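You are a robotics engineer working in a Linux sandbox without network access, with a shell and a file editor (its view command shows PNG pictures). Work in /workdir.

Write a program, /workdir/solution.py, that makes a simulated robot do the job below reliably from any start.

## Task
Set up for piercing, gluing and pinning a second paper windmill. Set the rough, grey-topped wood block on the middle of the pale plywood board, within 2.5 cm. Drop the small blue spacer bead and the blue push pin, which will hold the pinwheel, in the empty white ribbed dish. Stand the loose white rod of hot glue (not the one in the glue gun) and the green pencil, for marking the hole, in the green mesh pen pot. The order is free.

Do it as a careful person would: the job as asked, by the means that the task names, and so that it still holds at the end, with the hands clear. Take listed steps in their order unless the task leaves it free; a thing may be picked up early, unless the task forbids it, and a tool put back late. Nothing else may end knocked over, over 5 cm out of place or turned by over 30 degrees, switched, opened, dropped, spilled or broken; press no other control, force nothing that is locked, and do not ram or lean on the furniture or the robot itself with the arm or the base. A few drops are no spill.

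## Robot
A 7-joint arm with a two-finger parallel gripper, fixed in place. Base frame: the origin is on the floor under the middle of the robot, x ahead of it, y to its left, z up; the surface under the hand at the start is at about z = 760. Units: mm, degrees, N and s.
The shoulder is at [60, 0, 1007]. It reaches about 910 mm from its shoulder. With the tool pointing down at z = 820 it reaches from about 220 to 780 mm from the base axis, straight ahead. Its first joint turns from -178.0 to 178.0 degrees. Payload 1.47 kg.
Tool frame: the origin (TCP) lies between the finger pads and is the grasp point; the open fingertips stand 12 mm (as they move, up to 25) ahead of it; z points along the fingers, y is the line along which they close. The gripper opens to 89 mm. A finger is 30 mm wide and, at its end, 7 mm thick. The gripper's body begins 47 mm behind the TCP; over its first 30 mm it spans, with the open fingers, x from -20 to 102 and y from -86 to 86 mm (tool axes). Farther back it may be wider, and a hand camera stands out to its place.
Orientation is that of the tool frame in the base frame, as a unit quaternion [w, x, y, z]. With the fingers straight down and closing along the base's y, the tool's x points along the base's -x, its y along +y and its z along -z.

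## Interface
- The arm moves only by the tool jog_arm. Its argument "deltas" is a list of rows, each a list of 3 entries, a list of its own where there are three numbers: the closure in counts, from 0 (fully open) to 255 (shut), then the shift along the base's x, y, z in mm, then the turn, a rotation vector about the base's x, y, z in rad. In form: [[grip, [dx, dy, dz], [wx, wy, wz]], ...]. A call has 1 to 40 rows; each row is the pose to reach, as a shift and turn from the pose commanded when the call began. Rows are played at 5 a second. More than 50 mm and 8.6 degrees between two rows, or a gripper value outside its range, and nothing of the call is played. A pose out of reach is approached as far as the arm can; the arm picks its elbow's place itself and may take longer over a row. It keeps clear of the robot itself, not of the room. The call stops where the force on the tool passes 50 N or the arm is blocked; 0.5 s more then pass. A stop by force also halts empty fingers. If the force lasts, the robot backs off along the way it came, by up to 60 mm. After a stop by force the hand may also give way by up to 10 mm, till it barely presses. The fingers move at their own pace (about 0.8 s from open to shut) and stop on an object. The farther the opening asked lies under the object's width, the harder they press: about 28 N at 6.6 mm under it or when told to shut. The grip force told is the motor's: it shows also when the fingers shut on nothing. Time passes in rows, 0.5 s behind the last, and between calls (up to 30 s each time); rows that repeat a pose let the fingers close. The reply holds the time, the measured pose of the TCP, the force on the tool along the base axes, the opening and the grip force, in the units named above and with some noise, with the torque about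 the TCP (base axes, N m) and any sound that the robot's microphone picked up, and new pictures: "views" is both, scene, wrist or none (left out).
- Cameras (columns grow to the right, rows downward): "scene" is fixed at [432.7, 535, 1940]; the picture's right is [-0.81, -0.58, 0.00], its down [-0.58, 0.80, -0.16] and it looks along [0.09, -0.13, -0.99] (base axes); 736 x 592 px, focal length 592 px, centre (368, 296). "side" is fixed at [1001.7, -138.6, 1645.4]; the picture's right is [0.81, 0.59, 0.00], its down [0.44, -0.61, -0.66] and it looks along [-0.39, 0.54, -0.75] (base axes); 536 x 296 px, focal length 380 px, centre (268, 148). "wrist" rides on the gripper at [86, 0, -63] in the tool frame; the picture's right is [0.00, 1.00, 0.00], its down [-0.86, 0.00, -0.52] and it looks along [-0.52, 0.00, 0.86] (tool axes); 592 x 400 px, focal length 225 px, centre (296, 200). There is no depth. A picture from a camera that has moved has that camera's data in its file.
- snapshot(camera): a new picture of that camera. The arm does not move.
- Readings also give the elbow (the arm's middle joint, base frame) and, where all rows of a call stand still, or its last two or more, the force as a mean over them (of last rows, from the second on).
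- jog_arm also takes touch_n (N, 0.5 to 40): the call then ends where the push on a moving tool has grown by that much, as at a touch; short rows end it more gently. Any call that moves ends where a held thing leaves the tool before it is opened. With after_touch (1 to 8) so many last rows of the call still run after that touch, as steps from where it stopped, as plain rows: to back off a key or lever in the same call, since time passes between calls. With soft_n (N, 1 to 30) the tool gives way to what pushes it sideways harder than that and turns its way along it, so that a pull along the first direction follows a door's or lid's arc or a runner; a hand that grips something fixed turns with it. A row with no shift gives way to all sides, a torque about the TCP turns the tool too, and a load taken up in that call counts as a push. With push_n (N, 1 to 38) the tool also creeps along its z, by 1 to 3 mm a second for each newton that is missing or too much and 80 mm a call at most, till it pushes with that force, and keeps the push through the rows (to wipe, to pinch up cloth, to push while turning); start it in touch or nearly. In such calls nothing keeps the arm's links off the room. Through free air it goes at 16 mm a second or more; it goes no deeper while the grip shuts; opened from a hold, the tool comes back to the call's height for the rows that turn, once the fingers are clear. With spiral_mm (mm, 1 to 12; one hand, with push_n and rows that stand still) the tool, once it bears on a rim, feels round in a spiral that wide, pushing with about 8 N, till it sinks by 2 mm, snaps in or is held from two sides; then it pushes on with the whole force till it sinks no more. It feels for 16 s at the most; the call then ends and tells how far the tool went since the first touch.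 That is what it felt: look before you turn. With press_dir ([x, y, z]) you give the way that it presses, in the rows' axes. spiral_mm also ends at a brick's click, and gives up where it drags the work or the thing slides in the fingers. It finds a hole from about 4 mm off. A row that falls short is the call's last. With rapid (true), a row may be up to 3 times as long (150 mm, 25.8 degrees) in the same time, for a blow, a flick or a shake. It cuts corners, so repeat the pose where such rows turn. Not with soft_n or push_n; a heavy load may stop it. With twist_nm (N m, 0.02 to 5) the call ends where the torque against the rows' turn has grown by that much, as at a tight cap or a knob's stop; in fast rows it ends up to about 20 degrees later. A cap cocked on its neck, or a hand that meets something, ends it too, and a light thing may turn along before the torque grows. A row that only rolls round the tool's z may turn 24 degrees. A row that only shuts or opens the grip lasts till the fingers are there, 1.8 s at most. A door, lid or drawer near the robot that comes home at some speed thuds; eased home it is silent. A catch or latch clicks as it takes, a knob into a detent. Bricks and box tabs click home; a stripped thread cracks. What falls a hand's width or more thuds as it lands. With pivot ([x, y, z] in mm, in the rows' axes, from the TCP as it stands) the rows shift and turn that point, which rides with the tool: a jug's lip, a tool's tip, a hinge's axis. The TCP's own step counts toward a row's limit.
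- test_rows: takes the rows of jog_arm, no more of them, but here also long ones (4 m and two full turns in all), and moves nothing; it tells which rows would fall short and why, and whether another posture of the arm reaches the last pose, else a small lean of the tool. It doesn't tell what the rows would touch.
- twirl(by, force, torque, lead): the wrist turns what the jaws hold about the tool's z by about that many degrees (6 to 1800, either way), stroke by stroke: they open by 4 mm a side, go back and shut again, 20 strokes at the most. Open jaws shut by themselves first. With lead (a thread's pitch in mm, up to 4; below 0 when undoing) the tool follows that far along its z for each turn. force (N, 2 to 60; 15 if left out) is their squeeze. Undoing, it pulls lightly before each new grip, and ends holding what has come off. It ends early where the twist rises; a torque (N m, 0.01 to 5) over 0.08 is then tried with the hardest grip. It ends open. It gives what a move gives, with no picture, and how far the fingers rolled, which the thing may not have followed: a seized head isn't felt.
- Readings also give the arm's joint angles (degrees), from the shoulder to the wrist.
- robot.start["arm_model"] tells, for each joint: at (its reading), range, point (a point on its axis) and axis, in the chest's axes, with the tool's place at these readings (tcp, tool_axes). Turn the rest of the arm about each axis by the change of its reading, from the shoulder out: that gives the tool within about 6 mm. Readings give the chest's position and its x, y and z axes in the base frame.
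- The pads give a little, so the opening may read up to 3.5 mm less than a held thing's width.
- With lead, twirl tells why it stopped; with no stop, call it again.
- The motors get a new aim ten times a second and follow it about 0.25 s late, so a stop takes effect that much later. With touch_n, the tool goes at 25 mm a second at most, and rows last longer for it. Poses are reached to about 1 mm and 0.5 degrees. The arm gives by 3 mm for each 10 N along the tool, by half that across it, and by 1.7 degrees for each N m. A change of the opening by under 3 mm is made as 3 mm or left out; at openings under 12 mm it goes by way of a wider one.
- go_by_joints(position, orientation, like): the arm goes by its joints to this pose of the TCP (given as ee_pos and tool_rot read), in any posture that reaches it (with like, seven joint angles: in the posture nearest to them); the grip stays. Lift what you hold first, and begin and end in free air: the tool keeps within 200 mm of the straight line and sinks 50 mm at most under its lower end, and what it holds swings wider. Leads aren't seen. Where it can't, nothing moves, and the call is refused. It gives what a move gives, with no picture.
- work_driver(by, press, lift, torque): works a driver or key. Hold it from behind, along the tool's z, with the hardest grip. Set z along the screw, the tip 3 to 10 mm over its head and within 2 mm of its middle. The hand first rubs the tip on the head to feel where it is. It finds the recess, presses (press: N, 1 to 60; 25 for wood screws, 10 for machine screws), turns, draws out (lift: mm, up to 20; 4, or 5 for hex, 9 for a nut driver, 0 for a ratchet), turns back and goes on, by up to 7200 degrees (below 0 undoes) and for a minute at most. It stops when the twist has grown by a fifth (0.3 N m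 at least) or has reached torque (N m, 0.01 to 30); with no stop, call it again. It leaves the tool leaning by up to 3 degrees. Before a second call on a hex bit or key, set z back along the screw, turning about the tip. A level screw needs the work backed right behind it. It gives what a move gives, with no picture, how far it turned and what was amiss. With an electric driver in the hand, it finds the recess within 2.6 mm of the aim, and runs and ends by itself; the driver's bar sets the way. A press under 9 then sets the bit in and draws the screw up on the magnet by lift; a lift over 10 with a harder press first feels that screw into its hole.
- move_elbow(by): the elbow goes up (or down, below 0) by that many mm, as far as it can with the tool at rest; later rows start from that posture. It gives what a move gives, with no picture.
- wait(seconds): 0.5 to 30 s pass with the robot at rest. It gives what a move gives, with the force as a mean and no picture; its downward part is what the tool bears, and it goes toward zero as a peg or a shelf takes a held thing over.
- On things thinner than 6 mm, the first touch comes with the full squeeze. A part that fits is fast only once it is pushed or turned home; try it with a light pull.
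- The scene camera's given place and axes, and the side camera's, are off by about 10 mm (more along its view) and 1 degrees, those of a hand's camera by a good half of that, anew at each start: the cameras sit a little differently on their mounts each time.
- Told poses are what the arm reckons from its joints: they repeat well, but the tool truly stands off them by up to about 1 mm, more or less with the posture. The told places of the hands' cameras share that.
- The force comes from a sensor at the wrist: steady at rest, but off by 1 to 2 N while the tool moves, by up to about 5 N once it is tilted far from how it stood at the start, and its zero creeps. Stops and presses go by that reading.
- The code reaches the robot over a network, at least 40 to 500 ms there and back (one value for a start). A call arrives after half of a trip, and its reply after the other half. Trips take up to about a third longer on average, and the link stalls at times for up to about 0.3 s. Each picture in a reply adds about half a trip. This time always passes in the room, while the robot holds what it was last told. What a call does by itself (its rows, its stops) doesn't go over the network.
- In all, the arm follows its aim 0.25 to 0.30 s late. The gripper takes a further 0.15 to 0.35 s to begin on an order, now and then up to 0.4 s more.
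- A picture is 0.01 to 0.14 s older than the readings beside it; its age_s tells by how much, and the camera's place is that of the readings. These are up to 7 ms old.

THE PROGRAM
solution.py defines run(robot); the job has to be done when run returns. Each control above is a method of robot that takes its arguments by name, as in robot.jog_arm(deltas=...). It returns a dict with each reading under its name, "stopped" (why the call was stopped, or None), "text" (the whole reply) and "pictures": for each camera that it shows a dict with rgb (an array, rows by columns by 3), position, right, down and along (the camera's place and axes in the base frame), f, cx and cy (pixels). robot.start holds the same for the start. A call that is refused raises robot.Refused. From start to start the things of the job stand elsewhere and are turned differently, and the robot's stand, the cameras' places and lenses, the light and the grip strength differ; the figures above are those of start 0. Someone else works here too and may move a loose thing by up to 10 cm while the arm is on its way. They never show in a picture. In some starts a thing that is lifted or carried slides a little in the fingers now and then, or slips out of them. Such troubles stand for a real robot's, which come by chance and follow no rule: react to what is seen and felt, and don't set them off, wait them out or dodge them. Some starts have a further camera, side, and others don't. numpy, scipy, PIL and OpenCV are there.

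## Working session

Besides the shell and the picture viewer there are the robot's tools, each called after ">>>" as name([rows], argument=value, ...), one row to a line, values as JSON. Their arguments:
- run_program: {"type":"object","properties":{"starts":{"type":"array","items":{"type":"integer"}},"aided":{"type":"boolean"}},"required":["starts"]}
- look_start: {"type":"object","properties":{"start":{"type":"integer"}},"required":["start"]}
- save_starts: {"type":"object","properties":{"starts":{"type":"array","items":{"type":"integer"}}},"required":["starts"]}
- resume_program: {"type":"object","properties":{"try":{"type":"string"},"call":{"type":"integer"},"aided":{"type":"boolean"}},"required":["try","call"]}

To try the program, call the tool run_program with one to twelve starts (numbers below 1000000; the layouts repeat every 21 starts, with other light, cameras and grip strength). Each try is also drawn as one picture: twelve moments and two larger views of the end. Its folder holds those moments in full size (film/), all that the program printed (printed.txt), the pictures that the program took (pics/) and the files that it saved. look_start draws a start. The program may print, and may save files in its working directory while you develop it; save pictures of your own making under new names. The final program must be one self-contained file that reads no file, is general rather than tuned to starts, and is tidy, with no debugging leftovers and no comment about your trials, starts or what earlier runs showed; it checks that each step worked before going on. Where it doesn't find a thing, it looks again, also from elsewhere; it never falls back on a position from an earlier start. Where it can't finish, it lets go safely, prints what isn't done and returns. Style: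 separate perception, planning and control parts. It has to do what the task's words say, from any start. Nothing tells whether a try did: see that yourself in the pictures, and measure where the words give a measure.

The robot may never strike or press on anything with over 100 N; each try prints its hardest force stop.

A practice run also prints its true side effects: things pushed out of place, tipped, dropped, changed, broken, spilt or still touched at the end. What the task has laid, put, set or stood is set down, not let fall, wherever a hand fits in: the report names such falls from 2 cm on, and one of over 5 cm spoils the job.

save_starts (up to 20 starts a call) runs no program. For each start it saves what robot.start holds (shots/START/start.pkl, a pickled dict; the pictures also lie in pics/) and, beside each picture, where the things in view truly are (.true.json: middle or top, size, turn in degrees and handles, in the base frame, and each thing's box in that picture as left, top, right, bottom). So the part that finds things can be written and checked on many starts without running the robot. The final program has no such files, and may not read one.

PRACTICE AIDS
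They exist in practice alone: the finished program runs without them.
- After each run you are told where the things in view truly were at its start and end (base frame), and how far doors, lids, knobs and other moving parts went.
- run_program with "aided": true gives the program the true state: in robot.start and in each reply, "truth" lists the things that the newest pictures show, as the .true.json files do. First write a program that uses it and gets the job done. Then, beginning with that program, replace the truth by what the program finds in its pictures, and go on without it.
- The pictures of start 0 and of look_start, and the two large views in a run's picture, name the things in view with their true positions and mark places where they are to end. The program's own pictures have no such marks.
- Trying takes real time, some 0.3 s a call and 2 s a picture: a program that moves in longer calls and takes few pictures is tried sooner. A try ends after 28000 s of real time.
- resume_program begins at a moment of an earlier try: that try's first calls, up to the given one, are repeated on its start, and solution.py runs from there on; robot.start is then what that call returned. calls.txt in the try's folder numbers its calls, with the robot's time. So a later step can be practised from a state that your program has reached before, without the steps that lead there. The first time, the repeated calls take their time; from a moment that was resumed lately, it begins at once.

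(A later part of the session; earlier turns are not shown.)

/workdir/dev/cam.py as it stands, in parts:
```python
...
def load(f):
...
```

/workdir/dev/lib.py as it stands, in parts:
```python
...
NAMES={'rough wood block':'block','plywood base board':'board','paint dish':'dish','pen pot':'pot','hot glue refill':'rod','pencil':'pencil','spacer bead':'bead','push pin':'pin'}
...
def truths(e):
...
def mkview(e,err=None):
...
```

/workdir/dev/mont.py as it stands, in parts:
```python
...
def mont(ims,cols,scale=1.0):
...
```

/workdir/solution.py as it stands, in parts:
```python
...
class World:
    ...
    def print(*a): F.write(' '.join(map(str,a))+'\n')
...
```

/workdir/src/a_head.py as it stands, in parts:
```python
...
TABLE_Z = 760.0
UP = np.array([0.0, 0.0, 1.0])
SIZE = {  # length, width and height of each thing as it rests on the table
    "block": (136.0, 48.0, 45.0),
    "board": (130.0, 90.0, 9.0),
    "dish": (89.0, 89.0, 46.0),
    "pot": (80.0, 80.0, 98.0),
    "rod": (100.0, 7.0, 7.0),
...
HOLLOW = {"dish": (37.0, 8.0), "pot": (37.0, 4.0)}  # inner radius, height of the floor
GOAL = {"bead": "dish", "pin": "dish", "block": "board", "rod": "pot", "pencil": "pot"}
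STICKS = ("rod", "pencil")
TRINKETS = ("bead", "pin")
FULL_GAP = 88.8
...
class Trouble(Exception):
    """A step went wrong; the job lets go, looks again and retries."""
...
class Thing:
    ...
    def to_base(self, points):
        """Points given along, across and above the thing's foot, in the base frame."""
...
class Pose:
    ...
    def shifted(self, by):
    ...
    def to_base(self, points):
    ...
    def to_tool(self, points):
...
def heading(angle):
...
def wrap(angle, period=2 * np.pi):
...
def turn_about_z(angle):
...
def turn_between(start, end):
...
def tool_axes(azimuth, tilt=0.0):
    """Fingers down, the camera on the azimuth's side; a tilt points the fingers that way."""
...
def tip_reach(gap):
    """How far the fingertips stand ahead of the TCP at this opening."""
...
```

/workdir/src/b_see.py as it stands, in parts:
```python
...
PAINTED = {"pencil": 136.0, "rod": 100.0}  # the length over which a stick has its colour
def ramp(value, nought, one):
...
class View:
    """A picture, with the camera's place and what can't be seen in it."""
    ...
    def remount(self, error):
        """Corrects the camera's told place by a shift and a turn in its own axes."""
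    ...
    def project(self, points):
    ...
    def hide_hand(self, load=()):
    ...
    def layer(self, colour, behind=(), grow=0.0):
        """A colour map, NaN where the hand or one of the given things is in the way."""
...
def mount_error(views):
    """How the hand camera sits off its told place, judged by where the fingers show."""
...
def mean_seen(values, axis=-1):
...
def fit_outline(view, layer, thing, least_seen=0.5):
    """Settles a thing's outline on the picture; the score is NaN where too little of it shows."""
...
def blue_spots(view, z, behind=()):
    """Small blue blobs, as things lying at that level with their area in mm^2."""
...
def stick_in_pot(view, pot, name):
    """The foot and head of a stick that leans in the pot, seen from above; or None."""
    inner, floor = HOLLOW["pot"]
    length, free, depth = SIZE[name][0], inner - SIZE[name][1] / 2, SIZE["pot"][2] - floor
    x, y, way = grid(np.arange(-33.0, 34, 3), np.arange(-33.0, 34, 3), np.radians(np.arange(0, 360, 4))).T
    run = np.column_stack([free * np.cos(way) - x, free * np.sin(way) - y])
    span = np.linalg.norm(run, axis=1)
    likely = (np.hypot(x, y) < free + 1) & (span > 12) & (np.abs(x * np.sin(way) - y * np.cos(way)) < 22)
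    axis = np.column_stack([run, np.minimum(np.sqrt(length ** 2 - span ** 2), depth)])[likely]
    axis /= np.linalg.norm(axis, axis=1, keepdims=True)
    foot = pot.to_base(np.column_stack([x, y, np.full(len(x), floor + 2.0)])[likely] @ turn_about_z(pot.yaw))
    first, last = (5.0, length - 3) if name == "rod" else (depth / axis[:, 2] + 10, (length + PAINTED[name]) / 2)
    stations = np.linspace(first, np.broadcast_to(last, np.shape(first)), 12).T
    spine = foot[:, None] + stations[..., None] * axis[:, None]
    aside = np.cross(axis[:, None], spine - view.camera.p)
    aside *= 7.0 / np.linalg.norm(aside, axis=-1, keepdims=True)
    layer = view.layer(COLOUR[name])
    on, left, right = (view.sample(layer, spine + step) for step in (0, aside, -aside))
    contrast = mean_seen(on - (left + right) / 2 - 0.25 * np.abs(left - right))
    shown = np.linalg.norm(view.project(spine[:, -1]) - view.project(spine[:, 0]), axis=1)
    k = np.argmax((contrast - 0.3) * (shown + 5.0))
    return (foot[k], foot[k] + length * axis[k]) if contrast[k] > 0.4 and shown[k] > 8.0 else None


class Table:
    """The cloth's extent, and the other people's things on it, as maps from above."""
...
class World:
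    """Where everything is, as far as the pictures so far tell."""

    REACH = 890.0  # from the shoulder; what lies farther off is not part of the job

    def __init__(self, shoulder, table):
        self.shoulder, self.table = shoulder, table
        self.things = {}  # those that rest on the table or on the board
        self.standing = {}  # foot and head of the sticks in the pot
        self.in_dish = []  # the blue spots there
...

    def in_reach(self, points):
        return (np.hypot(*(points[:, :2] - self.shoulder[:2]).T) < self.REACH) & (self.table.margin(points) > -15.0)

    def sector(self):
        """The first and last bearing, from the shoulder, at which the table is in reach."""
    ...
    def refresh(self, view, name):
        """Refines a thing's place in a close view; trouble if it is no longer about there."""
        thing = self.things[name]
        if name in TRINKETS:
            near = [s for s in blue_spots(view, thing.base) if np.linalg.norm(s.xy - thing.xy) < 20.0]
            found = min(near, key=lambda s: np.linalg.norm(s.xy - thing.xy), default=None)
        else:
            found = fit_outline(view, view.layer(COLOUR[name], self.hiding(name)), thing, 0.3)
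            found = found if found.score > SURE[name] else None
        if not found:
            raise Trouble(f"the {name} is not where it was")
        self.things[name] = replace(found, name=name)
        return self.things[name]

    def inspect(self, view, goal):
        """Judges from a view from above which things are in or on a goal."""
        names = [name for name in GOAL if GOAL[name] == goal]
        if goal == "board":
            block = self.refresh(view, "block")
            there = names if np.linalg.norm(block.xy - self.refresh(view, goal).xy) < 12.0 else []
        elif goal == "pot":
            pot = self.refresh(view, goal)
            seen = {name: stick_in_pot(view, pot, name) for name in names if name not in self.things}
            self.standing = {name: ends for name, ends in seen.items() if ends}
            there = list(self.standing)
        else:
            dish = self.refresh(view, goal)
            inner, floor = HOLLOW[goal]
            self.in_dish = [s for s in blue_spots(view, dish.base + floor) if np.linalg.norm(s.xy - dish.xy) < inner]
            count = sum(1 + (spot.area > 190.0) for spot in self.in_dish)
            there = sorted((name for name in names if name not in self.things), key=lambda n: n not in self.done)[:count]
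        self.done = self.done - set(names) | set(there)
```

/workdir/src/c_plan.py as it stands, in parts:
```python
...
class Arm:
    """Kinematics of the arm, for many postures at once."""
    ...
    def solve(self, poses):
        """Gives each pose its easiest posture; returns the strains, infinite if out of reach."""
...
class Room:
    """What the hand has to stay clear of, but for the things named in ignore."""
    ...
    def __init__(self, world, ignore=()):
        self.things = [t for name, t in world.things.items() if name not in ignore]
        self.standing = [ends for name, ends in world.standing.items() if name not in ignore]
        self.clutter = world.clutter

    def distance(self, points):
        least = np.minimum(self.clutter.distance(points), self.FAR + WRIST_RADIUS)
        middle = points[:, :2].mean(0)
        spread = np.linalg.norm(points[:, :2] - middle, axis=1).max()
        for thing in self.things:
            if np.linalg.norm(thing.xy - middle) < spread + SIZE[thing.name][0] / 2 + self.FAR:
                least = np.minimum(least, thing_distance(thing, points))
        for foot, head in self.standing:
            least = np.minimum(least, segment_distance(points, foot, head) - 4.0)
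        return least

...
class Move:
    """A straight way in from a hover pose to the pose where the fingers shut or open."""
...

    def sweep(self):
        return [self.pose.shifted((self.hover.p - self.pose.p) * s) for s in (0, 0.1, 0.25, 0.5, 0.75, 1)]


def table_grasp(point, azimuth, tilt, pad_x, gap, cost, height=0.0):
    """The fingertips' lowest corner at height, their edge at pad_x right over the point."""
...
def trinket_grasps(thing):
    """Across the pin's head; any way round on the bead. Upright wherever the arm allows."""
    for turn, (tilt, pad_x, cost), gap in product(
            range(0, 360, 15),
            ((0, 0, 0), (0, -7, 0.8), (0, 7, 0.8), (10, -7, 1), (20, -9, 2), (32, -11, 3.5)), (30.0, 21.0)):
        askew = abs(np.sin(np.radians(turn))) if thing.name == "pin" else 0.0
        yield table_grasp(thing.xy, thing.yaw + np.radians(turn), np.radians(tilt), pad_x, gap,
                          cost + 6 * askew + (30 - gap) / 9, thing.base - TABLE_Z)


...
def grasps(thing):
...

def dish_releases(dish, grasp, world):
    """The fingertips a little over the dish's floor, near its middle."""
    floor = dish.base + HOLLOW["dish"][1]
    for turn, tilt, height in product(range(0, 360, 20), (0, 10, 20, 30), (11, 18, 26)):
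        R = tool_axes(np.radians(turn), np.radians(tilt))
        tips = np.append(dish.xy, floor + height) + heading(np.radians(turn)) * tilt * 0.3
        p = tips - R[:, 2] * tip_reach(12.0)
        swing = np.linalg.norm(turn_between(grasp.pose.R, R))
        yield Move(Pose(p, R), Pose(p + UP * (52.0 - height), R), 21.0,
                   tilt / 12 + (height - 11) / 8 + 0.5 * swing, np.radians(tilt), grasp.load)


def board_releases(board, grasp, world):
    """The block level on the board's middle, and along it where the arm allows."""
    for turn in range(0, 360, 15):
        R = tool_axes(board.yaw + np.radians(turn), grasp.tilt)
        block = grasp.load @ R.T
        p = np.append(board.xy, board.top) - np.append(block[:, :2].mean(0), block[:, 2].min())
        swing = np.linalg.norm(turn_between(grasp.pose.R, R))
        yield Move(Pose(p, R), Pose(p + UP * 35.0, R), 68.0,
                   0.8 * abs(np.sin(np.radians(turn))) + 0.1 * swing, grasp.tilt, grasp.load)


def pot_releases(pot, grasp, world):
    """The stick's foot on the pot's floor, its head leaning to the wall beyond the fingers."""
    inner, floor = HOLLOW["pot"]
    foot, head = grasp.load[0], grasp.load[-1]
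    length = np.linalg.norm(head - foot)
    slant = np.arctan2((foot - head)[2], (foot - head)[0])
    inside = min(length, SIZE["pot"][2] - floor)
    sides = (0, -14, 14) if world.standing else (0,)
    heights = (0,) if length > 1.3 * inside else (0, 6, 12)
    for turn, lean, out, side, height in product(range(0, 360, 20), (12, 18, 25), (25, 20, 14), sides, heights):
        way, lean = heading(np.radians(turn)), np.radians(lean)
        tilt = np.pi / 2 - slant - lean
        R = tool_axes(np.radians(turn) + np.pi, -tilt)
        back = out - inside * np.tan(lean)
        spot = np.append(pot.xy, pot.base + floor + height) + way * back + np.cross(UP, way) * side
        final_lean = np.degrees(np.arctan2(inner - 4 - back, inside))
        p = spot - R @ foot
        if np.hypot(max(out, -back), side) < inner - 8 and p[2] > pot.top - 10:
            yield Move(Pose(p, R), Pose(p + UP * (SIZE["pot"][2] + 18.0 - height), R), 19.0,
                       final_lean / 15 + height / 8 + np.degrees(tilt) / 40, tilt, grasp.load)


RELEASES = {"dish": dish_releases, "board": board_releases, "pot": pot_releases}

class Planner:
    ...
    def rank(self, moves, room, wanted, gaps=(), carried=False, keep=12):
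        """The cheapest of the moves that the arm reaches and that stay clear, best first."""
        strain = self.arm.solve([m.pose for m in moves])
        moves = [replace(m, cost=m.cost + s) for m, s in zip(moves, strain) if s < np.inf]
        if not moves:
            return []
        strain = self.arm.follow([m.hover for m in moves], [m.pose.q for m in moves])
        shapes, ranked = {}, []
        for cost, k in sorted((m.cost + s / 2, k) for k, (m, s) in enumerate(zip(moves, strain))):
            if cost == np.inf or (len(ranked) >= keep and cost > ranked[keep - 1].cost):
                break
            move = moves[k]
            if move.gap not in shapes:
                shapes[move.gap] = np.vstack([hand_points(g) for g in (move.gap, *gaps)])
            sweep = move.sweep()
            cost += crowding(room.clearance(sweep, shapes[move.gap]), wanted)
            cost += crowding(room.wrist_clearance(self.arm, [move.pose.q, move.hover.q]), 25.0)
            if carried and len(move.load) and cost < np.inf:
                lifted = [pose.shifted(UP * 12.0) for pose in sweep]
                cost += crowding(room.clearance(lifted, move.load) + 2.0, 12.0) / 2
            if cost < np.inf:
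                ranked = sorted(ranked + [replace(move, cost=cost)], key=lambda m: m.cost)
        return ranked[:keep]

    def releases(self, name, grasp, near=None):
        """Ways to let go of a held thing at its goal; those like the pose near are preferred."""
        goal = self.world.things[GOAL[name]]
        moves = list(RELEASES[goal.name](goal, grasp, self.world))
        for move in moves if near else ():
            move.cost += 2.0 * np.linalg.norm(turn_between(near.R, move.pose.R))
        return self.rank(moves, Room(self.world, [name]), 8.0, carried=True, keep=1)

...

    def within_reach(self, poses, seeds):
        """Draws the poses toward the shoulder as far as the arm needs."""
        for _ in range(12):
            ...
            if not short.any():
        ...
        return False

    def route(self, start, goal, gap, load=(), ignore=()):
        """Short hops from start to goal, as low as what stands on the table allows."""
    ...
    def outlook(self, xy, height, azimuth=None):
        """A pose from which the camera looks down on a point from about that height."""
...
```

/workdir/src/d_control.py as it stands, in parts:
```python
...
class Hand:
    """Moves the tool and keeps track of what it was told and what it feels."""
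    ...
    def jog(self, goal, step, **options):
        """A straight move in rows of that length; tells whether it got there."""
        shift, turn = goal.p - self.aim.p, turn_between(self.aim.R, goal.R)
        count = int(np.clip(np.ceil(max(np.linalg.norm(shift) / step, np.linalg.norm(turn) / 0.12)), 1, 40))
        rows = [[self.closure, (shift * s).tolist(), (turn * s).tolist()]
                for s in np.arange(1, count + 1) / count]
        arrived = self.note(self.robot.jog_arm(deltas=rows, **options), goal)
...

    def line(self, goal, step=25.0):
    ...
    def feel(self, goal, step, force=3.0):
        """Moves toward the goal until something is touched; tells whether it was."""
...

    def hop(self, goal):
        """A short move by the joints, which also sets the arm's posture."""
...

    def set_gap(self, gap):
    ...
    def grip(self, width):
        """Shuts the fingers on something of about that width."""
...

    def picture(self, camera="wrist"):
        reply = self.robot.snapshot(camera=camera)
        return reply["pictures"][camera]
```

View /workdir/view/a.png

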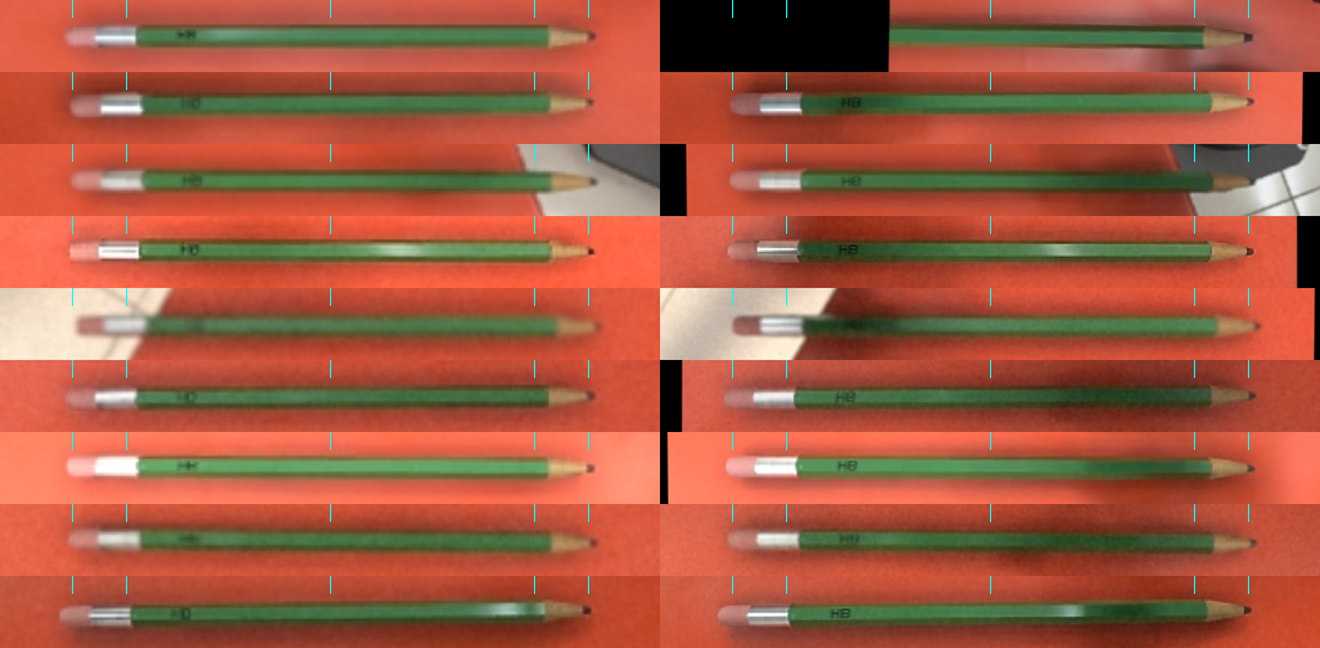

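```bash
cd /workdir; python3 - <<'EOF'
s=open('src/c_plan.py').read()
s=s.replace("self.clutter = world.clutter","self.table = world.table").replace("self.clutter.distance(points)","self.table.distance(points)")
s=s.replace('''        askew = abs(np.sin(np.radians(turn))) if thing.name == "pin" else 0.0
''','''        askew = abs(np.sin(np.radians(turn))) * ramp(thing.slender, 1.3, 1.6)
''')
s=s.replace('''    def sweep(self):''','''    def following(self, before, after):
        """The same move, for a thing that has shifted and turned a little."""
        turn = np.eye(3) if after.name in (*HOLLOW, *TRINKETS) else turn_about_z(wrap(after.yaw - before.yaw, np.pi))
        pose, hover = (Pose(turn @ (x.p - before.middle) + after.middle, turn @ x.R, x.q)
                       for x in (self.pose, self.hover))
        return replace(self, pose=pose, hover=hover)

    def sweep(self):''')
a=s.index('def dish_releases'); b=s.index('def board_releases')
s=s[:a]+'''def dish_releases(dish, grasp, world):
    """The fingertips a little over the dish's floor, beside what already lies there."""
    floor = dish.base + HOLLOW["dish"][1]
    for turn, tilt, height, aside in product(range(0, 360, 20), (0, 10, 20, 30), (9, 16, 25), (10, -10, 0)):
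        R = tool_axes(np.radians(turn), np.radians(tilt))
        tips = np.append(dish.xy, floor + height) + heading(np.radians(turn)) * aside
        p = tips - R @ [grasp.load[0, 0], 0, tip_reach(12.0)]
        apart = min([np.linalg.norm(tips[:2] - spot.xy) for spot in world.in_dish], default=12.0 + abs(aside))
        swing = np.linalg.norm(turn_between(grasp.pose.R, R))
        yield Move(Pose(p, R), Pose(p + UP * (52.0 - height), R), 20.0,
                   tilt / 12 + (height - 9) / 8 + 0.5 * swing + max(20.0 - apart, 0) / 8, np.radians(tilt), grasp.load)


'''+s[b:]
s=s.replace('''        yield table_grasp(thing.xy, thing.yaw + np.radians(turn), np.radians(tilt), pad_x, gap,
                          cost + 6 * askew + (30 - gap) / 9, thing.base - TABLE_Z)
''','''        move = table_grasp(thing.xy, thing.yaw + np.radians(turn), np.radians(tilt), pad_x, gap,
                           cost + 6 * askew + (30 - gap) / 9, thing.base - TABLE_Z)
        move.load = move.pose.to_tool([thing.middle])
        yield move
''')
a=s.index('def pot_releases'); b=s.index('RELEASES =')
s=s[:a]+'''def pot_releases(pot, grasp, world):
    """The stick's foot on the pot's floor, its head leaning to the wall beyond the fingers."""
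    inner, floor = HOLLOW["pot"]
    foot, head = grasp.load[0], grasp.load[-1]
    length = np.linalg.norm(head - foot)
    slant = np.arctan2((foot - head)[2], (foot - head)[0])
    inside = min(length, SIZE["pot"][2] - floor)
    sides = (0, -14, 14) if world.standing else (0,)
    heights = (0,) if length > 1.3 * inside else (0, 7, 14)
    for turn, back, out, side, height in product(range(0, 360, 20), (-9, 0, -20), (25, 20, 13), sides, heights):
        way, lean = heading(np.radians(turn)), np.arctan2(out - back, inside)
        tilt = np.pi / 2 - slant - lean
        R = tool_axes(np.radians(turn) + np.pi, -tilt)
        p = np.append(pot.xy, pot.base + floor + height) + way * back + np.cross(UP, way) * side - R @ foot
        if np.hypot(max(out, -back), side) < inner - 8 and p[2] > pot.top - 10:
            yield Move(Pose(p, R), Pose(p + UP * (SIZE["pot"][2] + 18.0 - height), R), 15.0,
                       (25 - out) / 10 + abs(back + 9) / 12 + height / 4 + np.degrees(tilt) / 40, tilt, grasp.load)


'''+s[b:]
s=s.replace('''        strain = self.arm.solve([m.pose for m in moves])
''','''        strain = self.arm.solve([m.pose for m in moves]) if moves else []
''')
a=s.index('    def releases(self'); b=s.index('    def within_reach')
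s=s[:a]+'''    @staticmethod
    def bias(moves, near, avoid):
        """Favours the moves that are like the one near, and shuns those like the ones to avoid."""
        for move in moves:
            if near:
                move.cost += 1.5 * np.linalg.norm(turn_between(near.pose.R, move.pose.R))
            move.cost += 2.0 * sum(np.linalg.norm(turn_between(m.pose.R, move.pose.R)) < 0.5 for m in avoid)
        return moves

    def release(self, name, grasp, near=None, avoid=()):
        """The best way to let go of a held thing at its goal, or None."""
        goal = self.world.things[GOAL[name]]
        moves = self.bias(list(RELEASES[goal.name](goal, grasp, self.world)), near, avoid)
        return next(iter(self.rank(moves, Room(self.world, [name]), 8.0, carried=True, keep=1)), None)

    def grasp(self, name, near=None, avoid=()):
        """The best grasp from which the thing can also be delivered, or None."""
        moves = self.bias(grasps(self.world.things[name]), near, avoid)
        best, delivery = None, {}
        for move in self.rank(moves, Room(self.world, [name]), 12.0, keep=60 if name == "block" else 6):
            if best and move.cost + min(delivery.values()) - 1.0 > best.cost:
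                break
            kind = 0 if name in TRINKETS else (round(move.tilt, 2), *np.round(move.load.mean(0) / 10))
            if kind not in delivery:
                release = self.release(name, move)
                delivery[kind] = release.cost if release else np.inf
            if move.cost + delivery[kind] < (best.cost if best else np.inf):
                best = replace(move, cost=move.cost + delivery[kind])
        return best

'''+s[b:]
open('src/c_plan.py','w').write(s)
EOF
cat > src/e_job.py <<'EOF'
# ======================================================================================
# The job
# ======================================================================================

class Job:
    ATTEMPTS = 5  # for each thing
    SWEEPS = ((450.0, 470.0), (620.0, 380.0), (400.0, 330.0))  # the camera's distance and height
    LOOK_HEIGHT = {"dish": 230.0, "board": 300.0, "pot": 330.0}

    def __init__(self, robot):
        self.hand, self.arm = Hand(robot), Arm(robot.start)
        self.world = World(self.arm.shoulder, Table([View(robot.start["pictures"]["scene"])]))
        self.planner = Planner(self.arm, self.world)
        self.sector = self.world.sector()
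        self.mount = None  # the hand camera's error
        self.stale = True  # whether things may lie elsewhere than the world has them
        self.grasp = None  # the move by which the held thing was taken
        self.attempts = dict.fromkeys(GOAL, 0)

    # ---- looking ----

    def look(self, load=()):
        view = View(self.hand.picture(), self.hand.pose, self.hand.gap)
        if self.mount is not None:
            view.remount(self.mount)
            view.hide_hand(load)
        return view

    def travel(self, goal, load=(), ignore=()):
        for pose in self.planner.route(self.hand.pose, goal, self.hand.gap, load, ignore):
            self.hand.hop(pose)

    def sweep(self, distance, height):
        """Pictures from above along the table, starting at the nearer end."""
        first, last = self.sector
        count = max(3, round((last - first) / 0.55))
        bearings = first + (last - first) * (np.arange(count) + 0.5) / count
        if abs(wrap(self.arm.bearing(self.hand.pose.p) - last)) < abs(wrap(self.arm.bearing(self.hand.pose.p) - first)):
            bearings = bearings[::-1]
        views = []
        for bearing in bearings:
            self.travel(self.planner.outlook(self.arm.shoulder[:2] + heading(bearing)[:2] * distance, height))
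            views.append(self.look())
        return views

    def calibrate(self, views):
        """Finds the camera's error from pictures of the open fingers and one of the shut."""
        self.hand.set_gap(0.0)
        shut = self.look()
        self.hand.set_gap(FULL_GAP)
        self.mount = mount_error(views + [shut])
        for view in views:
            view.hide_hand()

    def survey(self, wanted):
        """Looks the table over, from more places until the wanted things are found."""
        self.hand.set_gap(FULL_GAP)
        views = []
        for distance, height in self.SWEEPS:
            views += self.sweep(distance, height)
            if self.mount is None:
                self.calibrate(views)
            self.world.survey(views)
            self.stale = False
            if all(name in self.world.things for name in wanted):
                return

    def inspect(self, goal):
        """Looks at a goal from above and updates what is done there."""
        self.travel(self.planner.outlook(self.world.find(goal).xy, self.LOOK_HEIGHT[goal]))
        self.hand.set_gap(FULL_GAP)
        self.world.inspect(self.look(), goal)

    # ---- steps ----

    def hover(self, plan, target, load=(), ignore=()):
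        """Goes to the start of a move, and plans anew until its target is seen where expected."""
        move = None
        for _ in range(3):
            before, move = self.world.find(target), plan(move)
            if move is None:
                raise Trouble(f"no way to get at the {target}")
            self.travel(move.hover, load, ignore)
            if not len(load):
                self.hand.set_gap(move.gap)
            if target == "board":  # hidden by the block now, and felt later
                return move
            after = self.world.refresh(self.look(load), target)
            if np.linalg.norm(after.xy - before.xy) < 7.0:
                return move.following(before, after)
        raise Trouble(f"the {target} does not keep its place")

    def pick(self, name, failed):
        hand = self.hand
        move = self.hover(lambda near: self.planner.grasp(name, near, failed), name)
        failed.append(move)
        share = 0.4 if name == "block" else 0.17
        hand.line(move.hover, 10.0)
        hand.advance(move.pose.shifted((move.hover.p - move.pose.p) * share))
        before = self.world.find(name)
        move = move.following(before, self.world.refresh(self.look(), name))
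        hand.advance(move.pose.shifted((move.hover.p - move.pose.p) * share))
        if name == "block":
            hand.advance(move.pose)
        else:
            hand.advance(move.pose.shifted(UP * 4.0))
            if hand.feel(move.pose.shifted(-UP * 2.0), 1.0):
                hand.line(Pose(hand.aim.p + UP * 0.4, move.pose.R))
            else:
                hand.line(move.pose)
        hand.grip(SIZE[name][1])
        self.grasp = replace(move, pose=Pose(hand.aim.p, hand.aim.R, hand.pose.q))
        del self.world.things[name]
        hand.line(hand.aim.shifted(UP * 25.0), 8.0)

    def lower(self, name, move):
        """Feels the held thing down into its place; tells whether it got there."""
        hand = self.hand
        hand.line(move.hover, 10.0)
        if name in TRINKETS:
            return not hand.feel(move.pose, 5.0, 3.0)
        early, late = (8.0, 5.0) if name == "block" else (14.0, 8.0)
        if hand.feel(move.pose.shifted(UP * early), 5.0, 3.0):
            return False
        touched = hand.feel(move.pose.shifted(-UP * late), 1.0, 2.0)
        if name == "block" and not touched:
            raise Trouble("the board is not under the block")
        return True

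    def place(self, name):
        hand, grasp, failed = self.hand, self.grasp, []
        for _ in range(3):
            move = self.hover(lambda near: self.planner.release(name, grasp, near, failed), GOAL[name], grasp.load)
            if self.lower(name, move):
                break
            hand.line(move.hover, 10.0)
            failed.append(move)
        else:
            raise Trouble(f"something is in the way of the {name}")
        hand.set_gap(max(move.gap, hand.gap + 7.0))
        self.world.expect(name, hand.pose.to_base(grasp.load), hand.pose.R[:, 0])
        hand.retreat(45.0, 70.0 if name == "pencil" else 30.0)

    def put_back(self):
        """Sets the held thing down where it was taken from."""
        hand, grasp = self.hand, self.grasp
        above = grasp.pose.shifted(UP * 30.0)
        if np.linalg.norm((hand.pose.p - above.p)[:2]) > 3.0:
            hand.jog(hand.aim.shifted(UP * 20.0), 10.0)
            self.travel(above, grasp.load)
        hand.feel(grasp.pose.shifted(UP * 8.0), 4.0) or hand.feel(grasp.pose.shifted(-UP * 3.0), 1.0)

    def let_go(self):
        """Frees the hand and brings it clear, whatever state a step has left it in."""
        hand = self.hand
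        if hand.holding:
            try:
                self.put_back()
            except Trouble:
                hand.holding = None
                hand.feel(hand.aim.shifted(-UP * (hand.pose.p[2] - TABLE_Z)), 5.0)
        if hand.closure == 255:
            hand.set_gap(max(hand.gap, 8.0) + 10.0)
        hand.retreat(30.0, max(0.0, TABLE_Z + 170.0 - hand.pose.p[2]))
        self.stale = True

    def settle(self, name):
        """Brings one thing to its goal, trying again where a step fails."""
        goal, failed = GOAL[name], []
        while name not in self.world.done and self.attempts[name] < self.ATTEMPTS:
            self.attempts[name] += 1
            try:
                if self.stale:
                    self.survey([name, goal])
                if name not in self.world.things:
                    self.inspect(goal)
                    self.attempts[name] += 2
                    self.stale = True
                    continue
                self.pick(name, failed)
                self.place(name)
                self.inspect(goal)
                self.stale = name not in self.world.done
            except Trouble as trouble:
                print(f"{name}: {trouble}")
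                self.let_go()

    def review(self):
        """Checks that what was done still holds."""
        for goal in self.LOOK_HEIGHT:
            for _ in range(2):
                try:
                    if self.stale:
                        self.survey([goal])
                    self.inspect(goal)
                    break
                except Trouble as trouble:
                    print(f"{goal}: {trouble}")
                    self.let_go()

    def run(self):
        """Returns the things that are not at their goals."""
        for _ in range(3):
            for name in GOAL:
                self.settle(name)
            self.review()
            left = [name for name in GOAL if name not in self.world.done]
            if all(self.attempts[name] >= self.ATTEMPTS for name in left):
                break
            self.stale = True
        return left


def run(robot):
    left = Job(robot).run()
    for name in left:
        print(f"Not done: the {name} was not seen at its place ({GOAL[name]}).")
    if not left:
        print("Done: block on the board, bead and pin in the dish, rod and pencil in the pot.")
EOF
python3 - <<'EOF'
s=open('/workdir/src/d_control.py').read()
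s=s.replace('''    def hop(self, goal):''','''    def advance(self, goal):
        """A careful move near things, where nothing should be touched."""
        if self.feel(goal, 5.0, 4.0) and np.linalg.norm(self.pose.p - goal.p) > 3.0:
            raise Trouble("the hand met something")

    def retreat(self, back, up):
        """Draws the fingers out along themselves, then rises."""
        self.jog(self.aim.shifted(-self.aim.R[:, 2] * back), 10.0)
        self.jog(self.aim.shifted(UP * up), 25.0)

    def hop(self, goal):''')
s=s.replace('''        shift, turn = goal.p - self.aim.p, turn_between(self.aim.R, goal.R)
''','''        shift, turn = goal.p - self.aim.p, turn_between(self.aim.R, goal.R)
        if np.linalg.norm(shift) < 0.2 and np.linalg.norm(turn) < 0.002:
            return True
''')
s=s.replace('''    def picture(self, camera="wrist"):
        reply = self.robot.snapshot(camera=camera)
        return reply["pictures"][camera]
''','''    def picture(self):
        return self.robot.snapshot(camera="wrist")["pictures"]["wrist"]
''')
open('/workdir/src/d_control.py','w').write(s)
s=open('/workdir/src/b_see.py').read()
s=s.replace('''    def in_reach(self''','''    def find(self, name):
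        if name not in self.things:
            raise Trouble(f"the {name} was not found")
        return self.things[name]

    def in_reach(self''')
s=s.replace('''        thing = self.things[name]
        if name in TRINKETS:''','''        thing = self.find(name)
        if name in TRINKETS:''')
s=s.replace('''    def inspect(self''','''    def expect(self, name, points, along):
        """Notes where a thing was let go, until it is seen there."""
        if name in STICKS:
            self.standing[name] = (points[0], points[-1])
        elif name == "block":
            self.things[name] = Thing(name, points[:, :2].mean(0), np.arctan2(along[1], along[0]), self.things["board"].top)

    def inspect(self''')
open('/workdir/src/b_see.py','w').write(s)
EOF
cat > dev/debug_tail.py <<'EOF'


# ---- debug wrapper (development only) ----
import pickle, time, sys, traceback, builtins
_NAMES={'rough wood block':'block','plywood base board':'board','paint dish':'dish','pen pot':'pot','hot glue refill':'rod','pencil':'pencil','spacer bead':'bead','push pin':'pin'}
_plain_run = run
def run(robot):
    F=open('dbg.txt','w',buffering=1); log=[]; S=dict(job=None,truth={},held=None)
    def dbg(*a): F.write('%6.1f '%S['job'].hand.reading['clock']+' '.join(map(str,a))+'\n')
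    def pr(*a): builtins.print(*a); dbg('PRINT',*a)
    globals()['print']=pr
    def r1(x): return np.round(x,1).tolist()
    def picture(self):
        r=robot.snapshot(camera='wrist'); tag=' '.join(f.name for f in traceback.extract_stack()[-5:-2])+' '+str(S.get('name'))
        log.append(dict(tag=tag,cam='wrist',pic=r['pictures']['wrist'],reading={k:v for k,v in self.reading.items() if k not in('pictures','truth')},truth=r.get('truth',[]),world=pickle.dumps({k:{n:(vars(t) if hasattr(t,'xy') else t) for n,t in getattr(S['job'].world,k).items()} for k in('things','standing')})))
        for t in r.get('truth',[]):
            n=_NAMES.get(t['name'])
            if not n or np.hypot(t['centre'][0]-60,t['centre'][1])>900: continue
            old=S['truth'].get(n)
            if old and n!=S['held'] and np.linalg.norm(np.array(t['centre'])-old['centre'])>3: dbg('  MOVED',n,old['centre'],t['centre'],'tilt',t.get('tilt'))
            S['truth'][n]=t
            if n==S['held'] and self.holding: dbg('  inhand',n,r1(self.pose.to_tool(t['centre'])-S['job'].grasp.load.mean(0)),'tilt',t.get('tilt'),'gap',self.gap)
        return r['pictures']['wrist']
    Hand.picture=picture
    def wrap_(cls,fn,after):
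        old=getattr(cls,fn)
        def new(self,*a,**k):
            t=time.process_time(); r=old(self,*a,**k); after(self,a,r,time.process_time()-t); return r
        setattr(cls,fn,new)
    def err(n,t):
        T=S['truth'].get(n); return f"{n}:{t.score:.2f}/{t.seen:.1f}"+(f"/{np.linalg.norm(t.xy-T['centre'][:2]):.0f}" if T else '')
    def mv(m): return None if m is None else f"{r1(m.pose.p)} az {np.degrees(np.arctan2(m.pose.R[1,0],m.pose.R[0,0])):.0f} tilt {np.degrees(m.tilt):.0f} gap {m.gap} cost {m.cost:.1f}"
    wrap_(World,'survey',lambda w,a,r,t:dbg('survey#%d'%(len(log)-1),len(a[0]),*[err(n,x) for n,x in w.things.items()],'%.0fs'%t))
    wrap_(World,'refresh',lambda w,a,r,t:dbg('  refresh#%d'%(len(log)-1),err(a[1],r)))
    def insp(w,a,r,t):
        dbg('inspect#%d'%(len(log)-1),a[1],sorted(w.done),[(round(s.area),round(s.slender,1)) for s in w.in_dish] if a[1]=='dish' else '',
            [(n,r1((f+h)/2-S['truth'][n]['centre']) if n in S['truth'] else '', round(np.degrees(np.arccos((h-f)[2]/np.linalg.norm(h-f)))),S['truth'].get(n,{}).get('tilt')) for n,(f,h) in w.standing.items()] if a[1]=='pot' else '',
            r1(np.array(S['truth']['block']['centre'])-S['truth']['board']['centre']) if a[1]=='board' and 'block' in S['truth'] else '')
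        S['held']=None
    wrap_(World,'inspect',insp)
    wrap_(Planner,'grasp',lambda p,a,r,t:(S.update(name=a[0]),dbg('GRASP',a[0],mv(r),'%.1fs'%t)))
    wrap_(Job,'hover',lambda j,a,r,t:dbg('  hover',a[1],mv(r)))
    wrap_(Job,'pick',lambda j,a,r,t:(S.update(held=a[0]),dbg('  picked gap',j.hand.gap,'z',r1(j.grasp.pose.p[2]))))
    wrap_(Job,'lower',lambda j,a,r,t:dbg('  lowered',r,r1(j.hand.pose.p-a[1].pose.p),j.hand.reading['ft_force'],'gap',j.hand.gap))
    wrap_(Job,'let_go',lambda j,a,r,t:S.update(held=None))
    init=Job.__init__
    def new_init(self,robot): init(self,robot); S['job']=self
    Job.__init__=new_init
    try: _plain_run(robot)
    except Exception: pr(traceback.format_exc())
    pickle.dump(log,open('log.pkl','wb'))
EOF
cat > dev/build.sh <<'EOF'
#!/bin/sh
cd /workdir; python3 - "$1" <<'PY'
import sys
parts=[open('src/'+f).read().strip('\n') for f in ('a_head.py','b_see.py','c_plan.py','d_control.py','e_job.py')]
s='\n\n\n'.join(parts)+'\n'
if sys.argv[1]=='debug': s+=open('dev/debug_tail.py').read()
open('solution.py','w').write(s); compile(s,'s','exec')
PY
EOF
chmod +x dev/build.sh; dev/build.sh debug; python3 -c "import solution"
cat > /tmp/t5.py <<'EOF'
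import sys; sys.path.insert(0,'dev')
from lib import *
C=pickle.load(open('dev/cal.pkl','rb'))
for d in C:
    L=pickle.load(open(d+'/log.pkl','rb')); out=[]; T={}
    for e in L:
        if e['cam']!='wrist': continue
        T.update(truths(e)); tag=e['tag'].split()
        if tag[0] not in('check','over','near','hover'): continue
        v=mkview(e,C[d]); n=tag[1]; tr={NAMES.get(t['name']):t for t in e['truth']}
        if tag[0]=='check':
            if n in TRINKETS: out.append((n,[round(s.area) for s in blue_spots(v,768.) if np.linalg.norm(s.xy-T['dish'].xy)<37]))
            if n in STICKS:
                for m in STICKS:
                    r=stick_in_pot(v,T['pot'],m); out.append((m[0],None if r is None else np.round((r[0]+r[1])/2-tr[m]['centre']).astype(int).tolist() if m in tr else 'X'))
            if n=='block': f=fit_outline(v,v.layer('grey'),T['block'],.3); g=fit_outline(v,v.layer('tan',[f]),T['board'],.3); out.append(('blk',round(f.score,2),round(np.linalg.norm(f.xy-T['block'].xy)),round(g.score,2),round(g.seen,1),round(np.linalg.norm(g.xy-T['board'].xy))))
    print(d[-7:],*out)
EOF
python3 /tmp/t5.py
```

```text
_start0 ('bead', [128]) ('pin', [133, 120]) ('blk', 0.67, 1, 0.96, np.float64(0.8), 0) ('r', [1, -1, -1]) ('p', [-82, -50, 84])
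start13 ('bead', [114]) ('pin', [113, 96]) ('blk', 0.82, 0, 1.0, np.float64(0.8), 1) ('r', [0, 2, 0]) ('p', [-75, -71, 83]) ('r', [0, -1, 0]) ('p', [-16, -3, 12])
start16 ('bead', [101]) ('pin', [144]) ('blk', 0.89, 0, 1.0, np.float64(0.8), 0) ('r', [-1, -3, 0]) ('p', [385, -277, 81]) ('r', [-1, 1, 1]) ('p', [-2, -12, 9])
_start2 ('bead', [101]) ('pin', [81, 104]) ('blk', 0.9, 0, 1.0, np.float64(0.5), 0) ('r', [-1, -1, 0]) ('p', [135, -413, 81]) ('r', [-1, 0, 0]) ('p', [-39, 9, 11])
_start3 ('bead', [105]) ('pin', [103]) ('blk', 0.82, 1, 1.0, np.float64(0.7), 1) ('r', [-1, 0, 1]) ('p', [274, -203, 82]) ('r', [-1, 1, 1]) ('p', [0, -15, 14])
_start5 ('bead', [126]) ('pin', [126, 83]) ('blk', 0.84, 1, 1.0, np.float64(0.7), 0) ('r', [0, 2, -1]) ('p', [-33, -354, 83]) ('r', [-1, 1, -1]) ('p', [-29, -21, 10])
_start6 ('bead', [113]) ('pin', [181]) ('blk', 0.81, 1, 1.0, np.float64(0.7), 0) ('r', [-1, 0, 0]) ('p', [60, -386, 82]) ('r', [-1, 0, 0]) ('p', [-37, 27, 11])
_start8 ('bead', [100]) ('pin', [152]) ('blk', 0.83, 1, 1.0, np.float64(0.8), 0) ('r', None) ('p', [5, 7, 7])
_start9 ('bead', [108]) ('pin', [187]) ('blk', 0.88, 1, 1.0, np.float64(0.6), 1) ('r', [-1, -2, 0]) ('p', [95, 132, 82]) ('r', [0, 0, 0]) ('p', [-1, -3, 2])
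```

```bash
cd /workdir; cat > /tmp/t6.py <<'EOF'
import sys; sys.path.insert(0,'dev')
from lib import *
from mont import mont
C=pickle.load(open('dev/cal.pkl','rb')); ims=[]
for d in C:
    L=pickle.load(open(d+'/log.pkl','rb')); T={}
    for e in L:
        if e['cam']!='wrist': continue
        T.update(truths(e))
        if e['tag']!='check pencil': continue
        v=mkview(e,C[d]); i=cv2.resize(e['pic']['rgb'][...,::-1],None,fx=1.5,fy=1.5,interpolation=cv2.INTER_CUBIC); tr={NAMES.get(t['name']):t for t in e['truth']}
        for m in STICKS:
            r=stick_in_pot(v,T['pot'],m)
            if r: 
                for p in v.project(np.array(r)): cv2.circle(i,tuple((p*1.5).astype(int).tolist()),3,(255,0,0) if m=='rod' else (0,255,255),1)
        c=(v.project(T['pot'].middle)*1.5).astype(int); i=cv2.copyMakeBorder(i,200,200,200,200,0)[c[1]:c[1]+400,c[0]:c[0]+400].copy()
        cv2.putText(i,d[-7:]+' '+str([tr.get(m,{}).get('tilt') for m in STICKS]),(3,18),0,0.6,(0,255,255),1); ims.append(i)
cv2.imwrite('view/a.png',mont(ims,4,1))
EOF
python3 /tmp/t6.py
```

```text
(no output)
```

View /workdir/view/a.png

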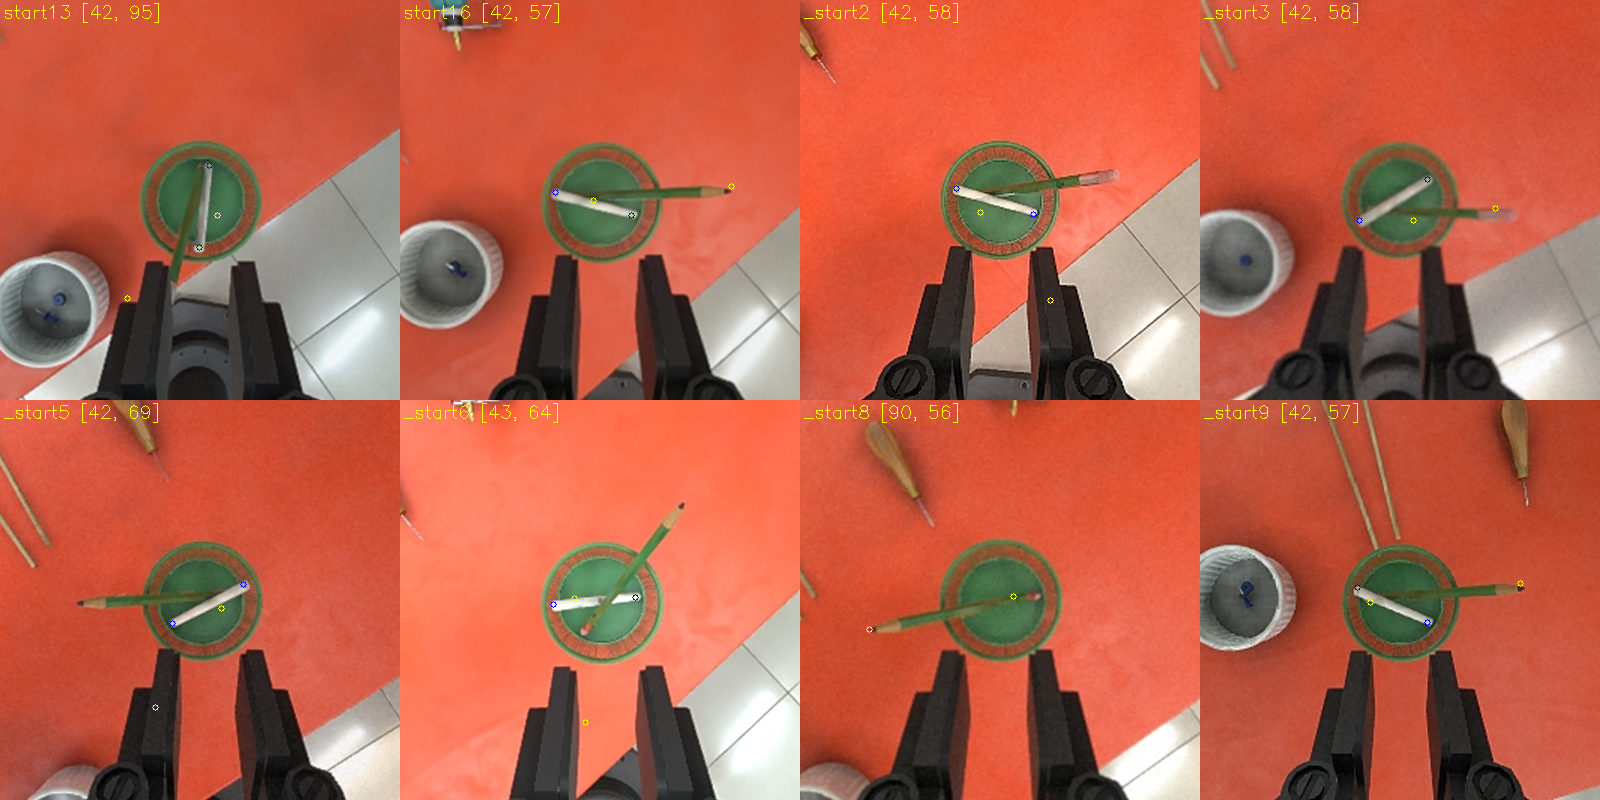

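```bash
cd /workdir; python3 - <<'EOF'
s=open('src/b_see.py').read()
s=s.replace("contrast = mean_seen(on - (left + right) / 2 - 0.25 * np.abs(left - right))","contrast = np.nan_to_num(on - (left + right) / 2 - 0.25 * np.abs(left - right)).mean(1)")
s=s.replace("(depth / axis[:, 2] + 10, (length + PAINTED[name]) / 2)","(depth / axis[:, 2] + 12, (length + PAINTED[name]) / 2)")
open('src/b_see.py','w').write(s)
EOF
python3 /tmp/t5.py | cut -d"'" -f7-; dev/build.sh debug
```

```text
, 0.67, 1, 0.96, np.float64(0.8), 0) ('r', [1, -1, -1]) ('p', None)
, 0.82, 0, 1.0, np.float64(0.8), 1) ('r', [0, 2, 0]) ('p', None) ('r', [0, -1, 0]) ('p', [-19, -4, 16])
, 0.89, 0, 1.0, np.float64(0.8), 0) ('r', [-1, -3, 0]) ('p', None) ('r', [-1, 1, 1]) ('p', [-5, -13, 11])
, 0.9, 0, 1.0, np.float64(0.5), 0) ('r', [-1, -1, 0]) ('p', None) ('r', [-1, 0, 0]) ('p', [7, -13, 14])
, 0.82, 1, 1.0, np.float64(0.7), 1) ('r', [-1, 0, 1]) ('p', None) ('r', [-1, 1, 1]) ('p', [1, -15, 15])
, 0.84, 1, 1.0, np.float64(0.7), 0) ('r', [0, 2, -1]) ('p', None) ('r', [-1, 1, -1]) ('p', [-4, 11, 10])
, 0.81, 1, 1.0, np.float64(0.7), 0) ('r', [-1, 0, 0]) ('p', None) ('r', [-1, 0, 0]) ('p', [9, -5, 8])
, 0.83, 1, 1.0, np.float64(0.8), 0) ('r', None) ('p', [6, 11, 11])
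, 0.88, 1, 1.0, np.float64(0.6), 1) ('r', [-1, -2, 0]) ('p', None) ('r', [0, 0, 0]) ('p', [3, -8, 7])
```

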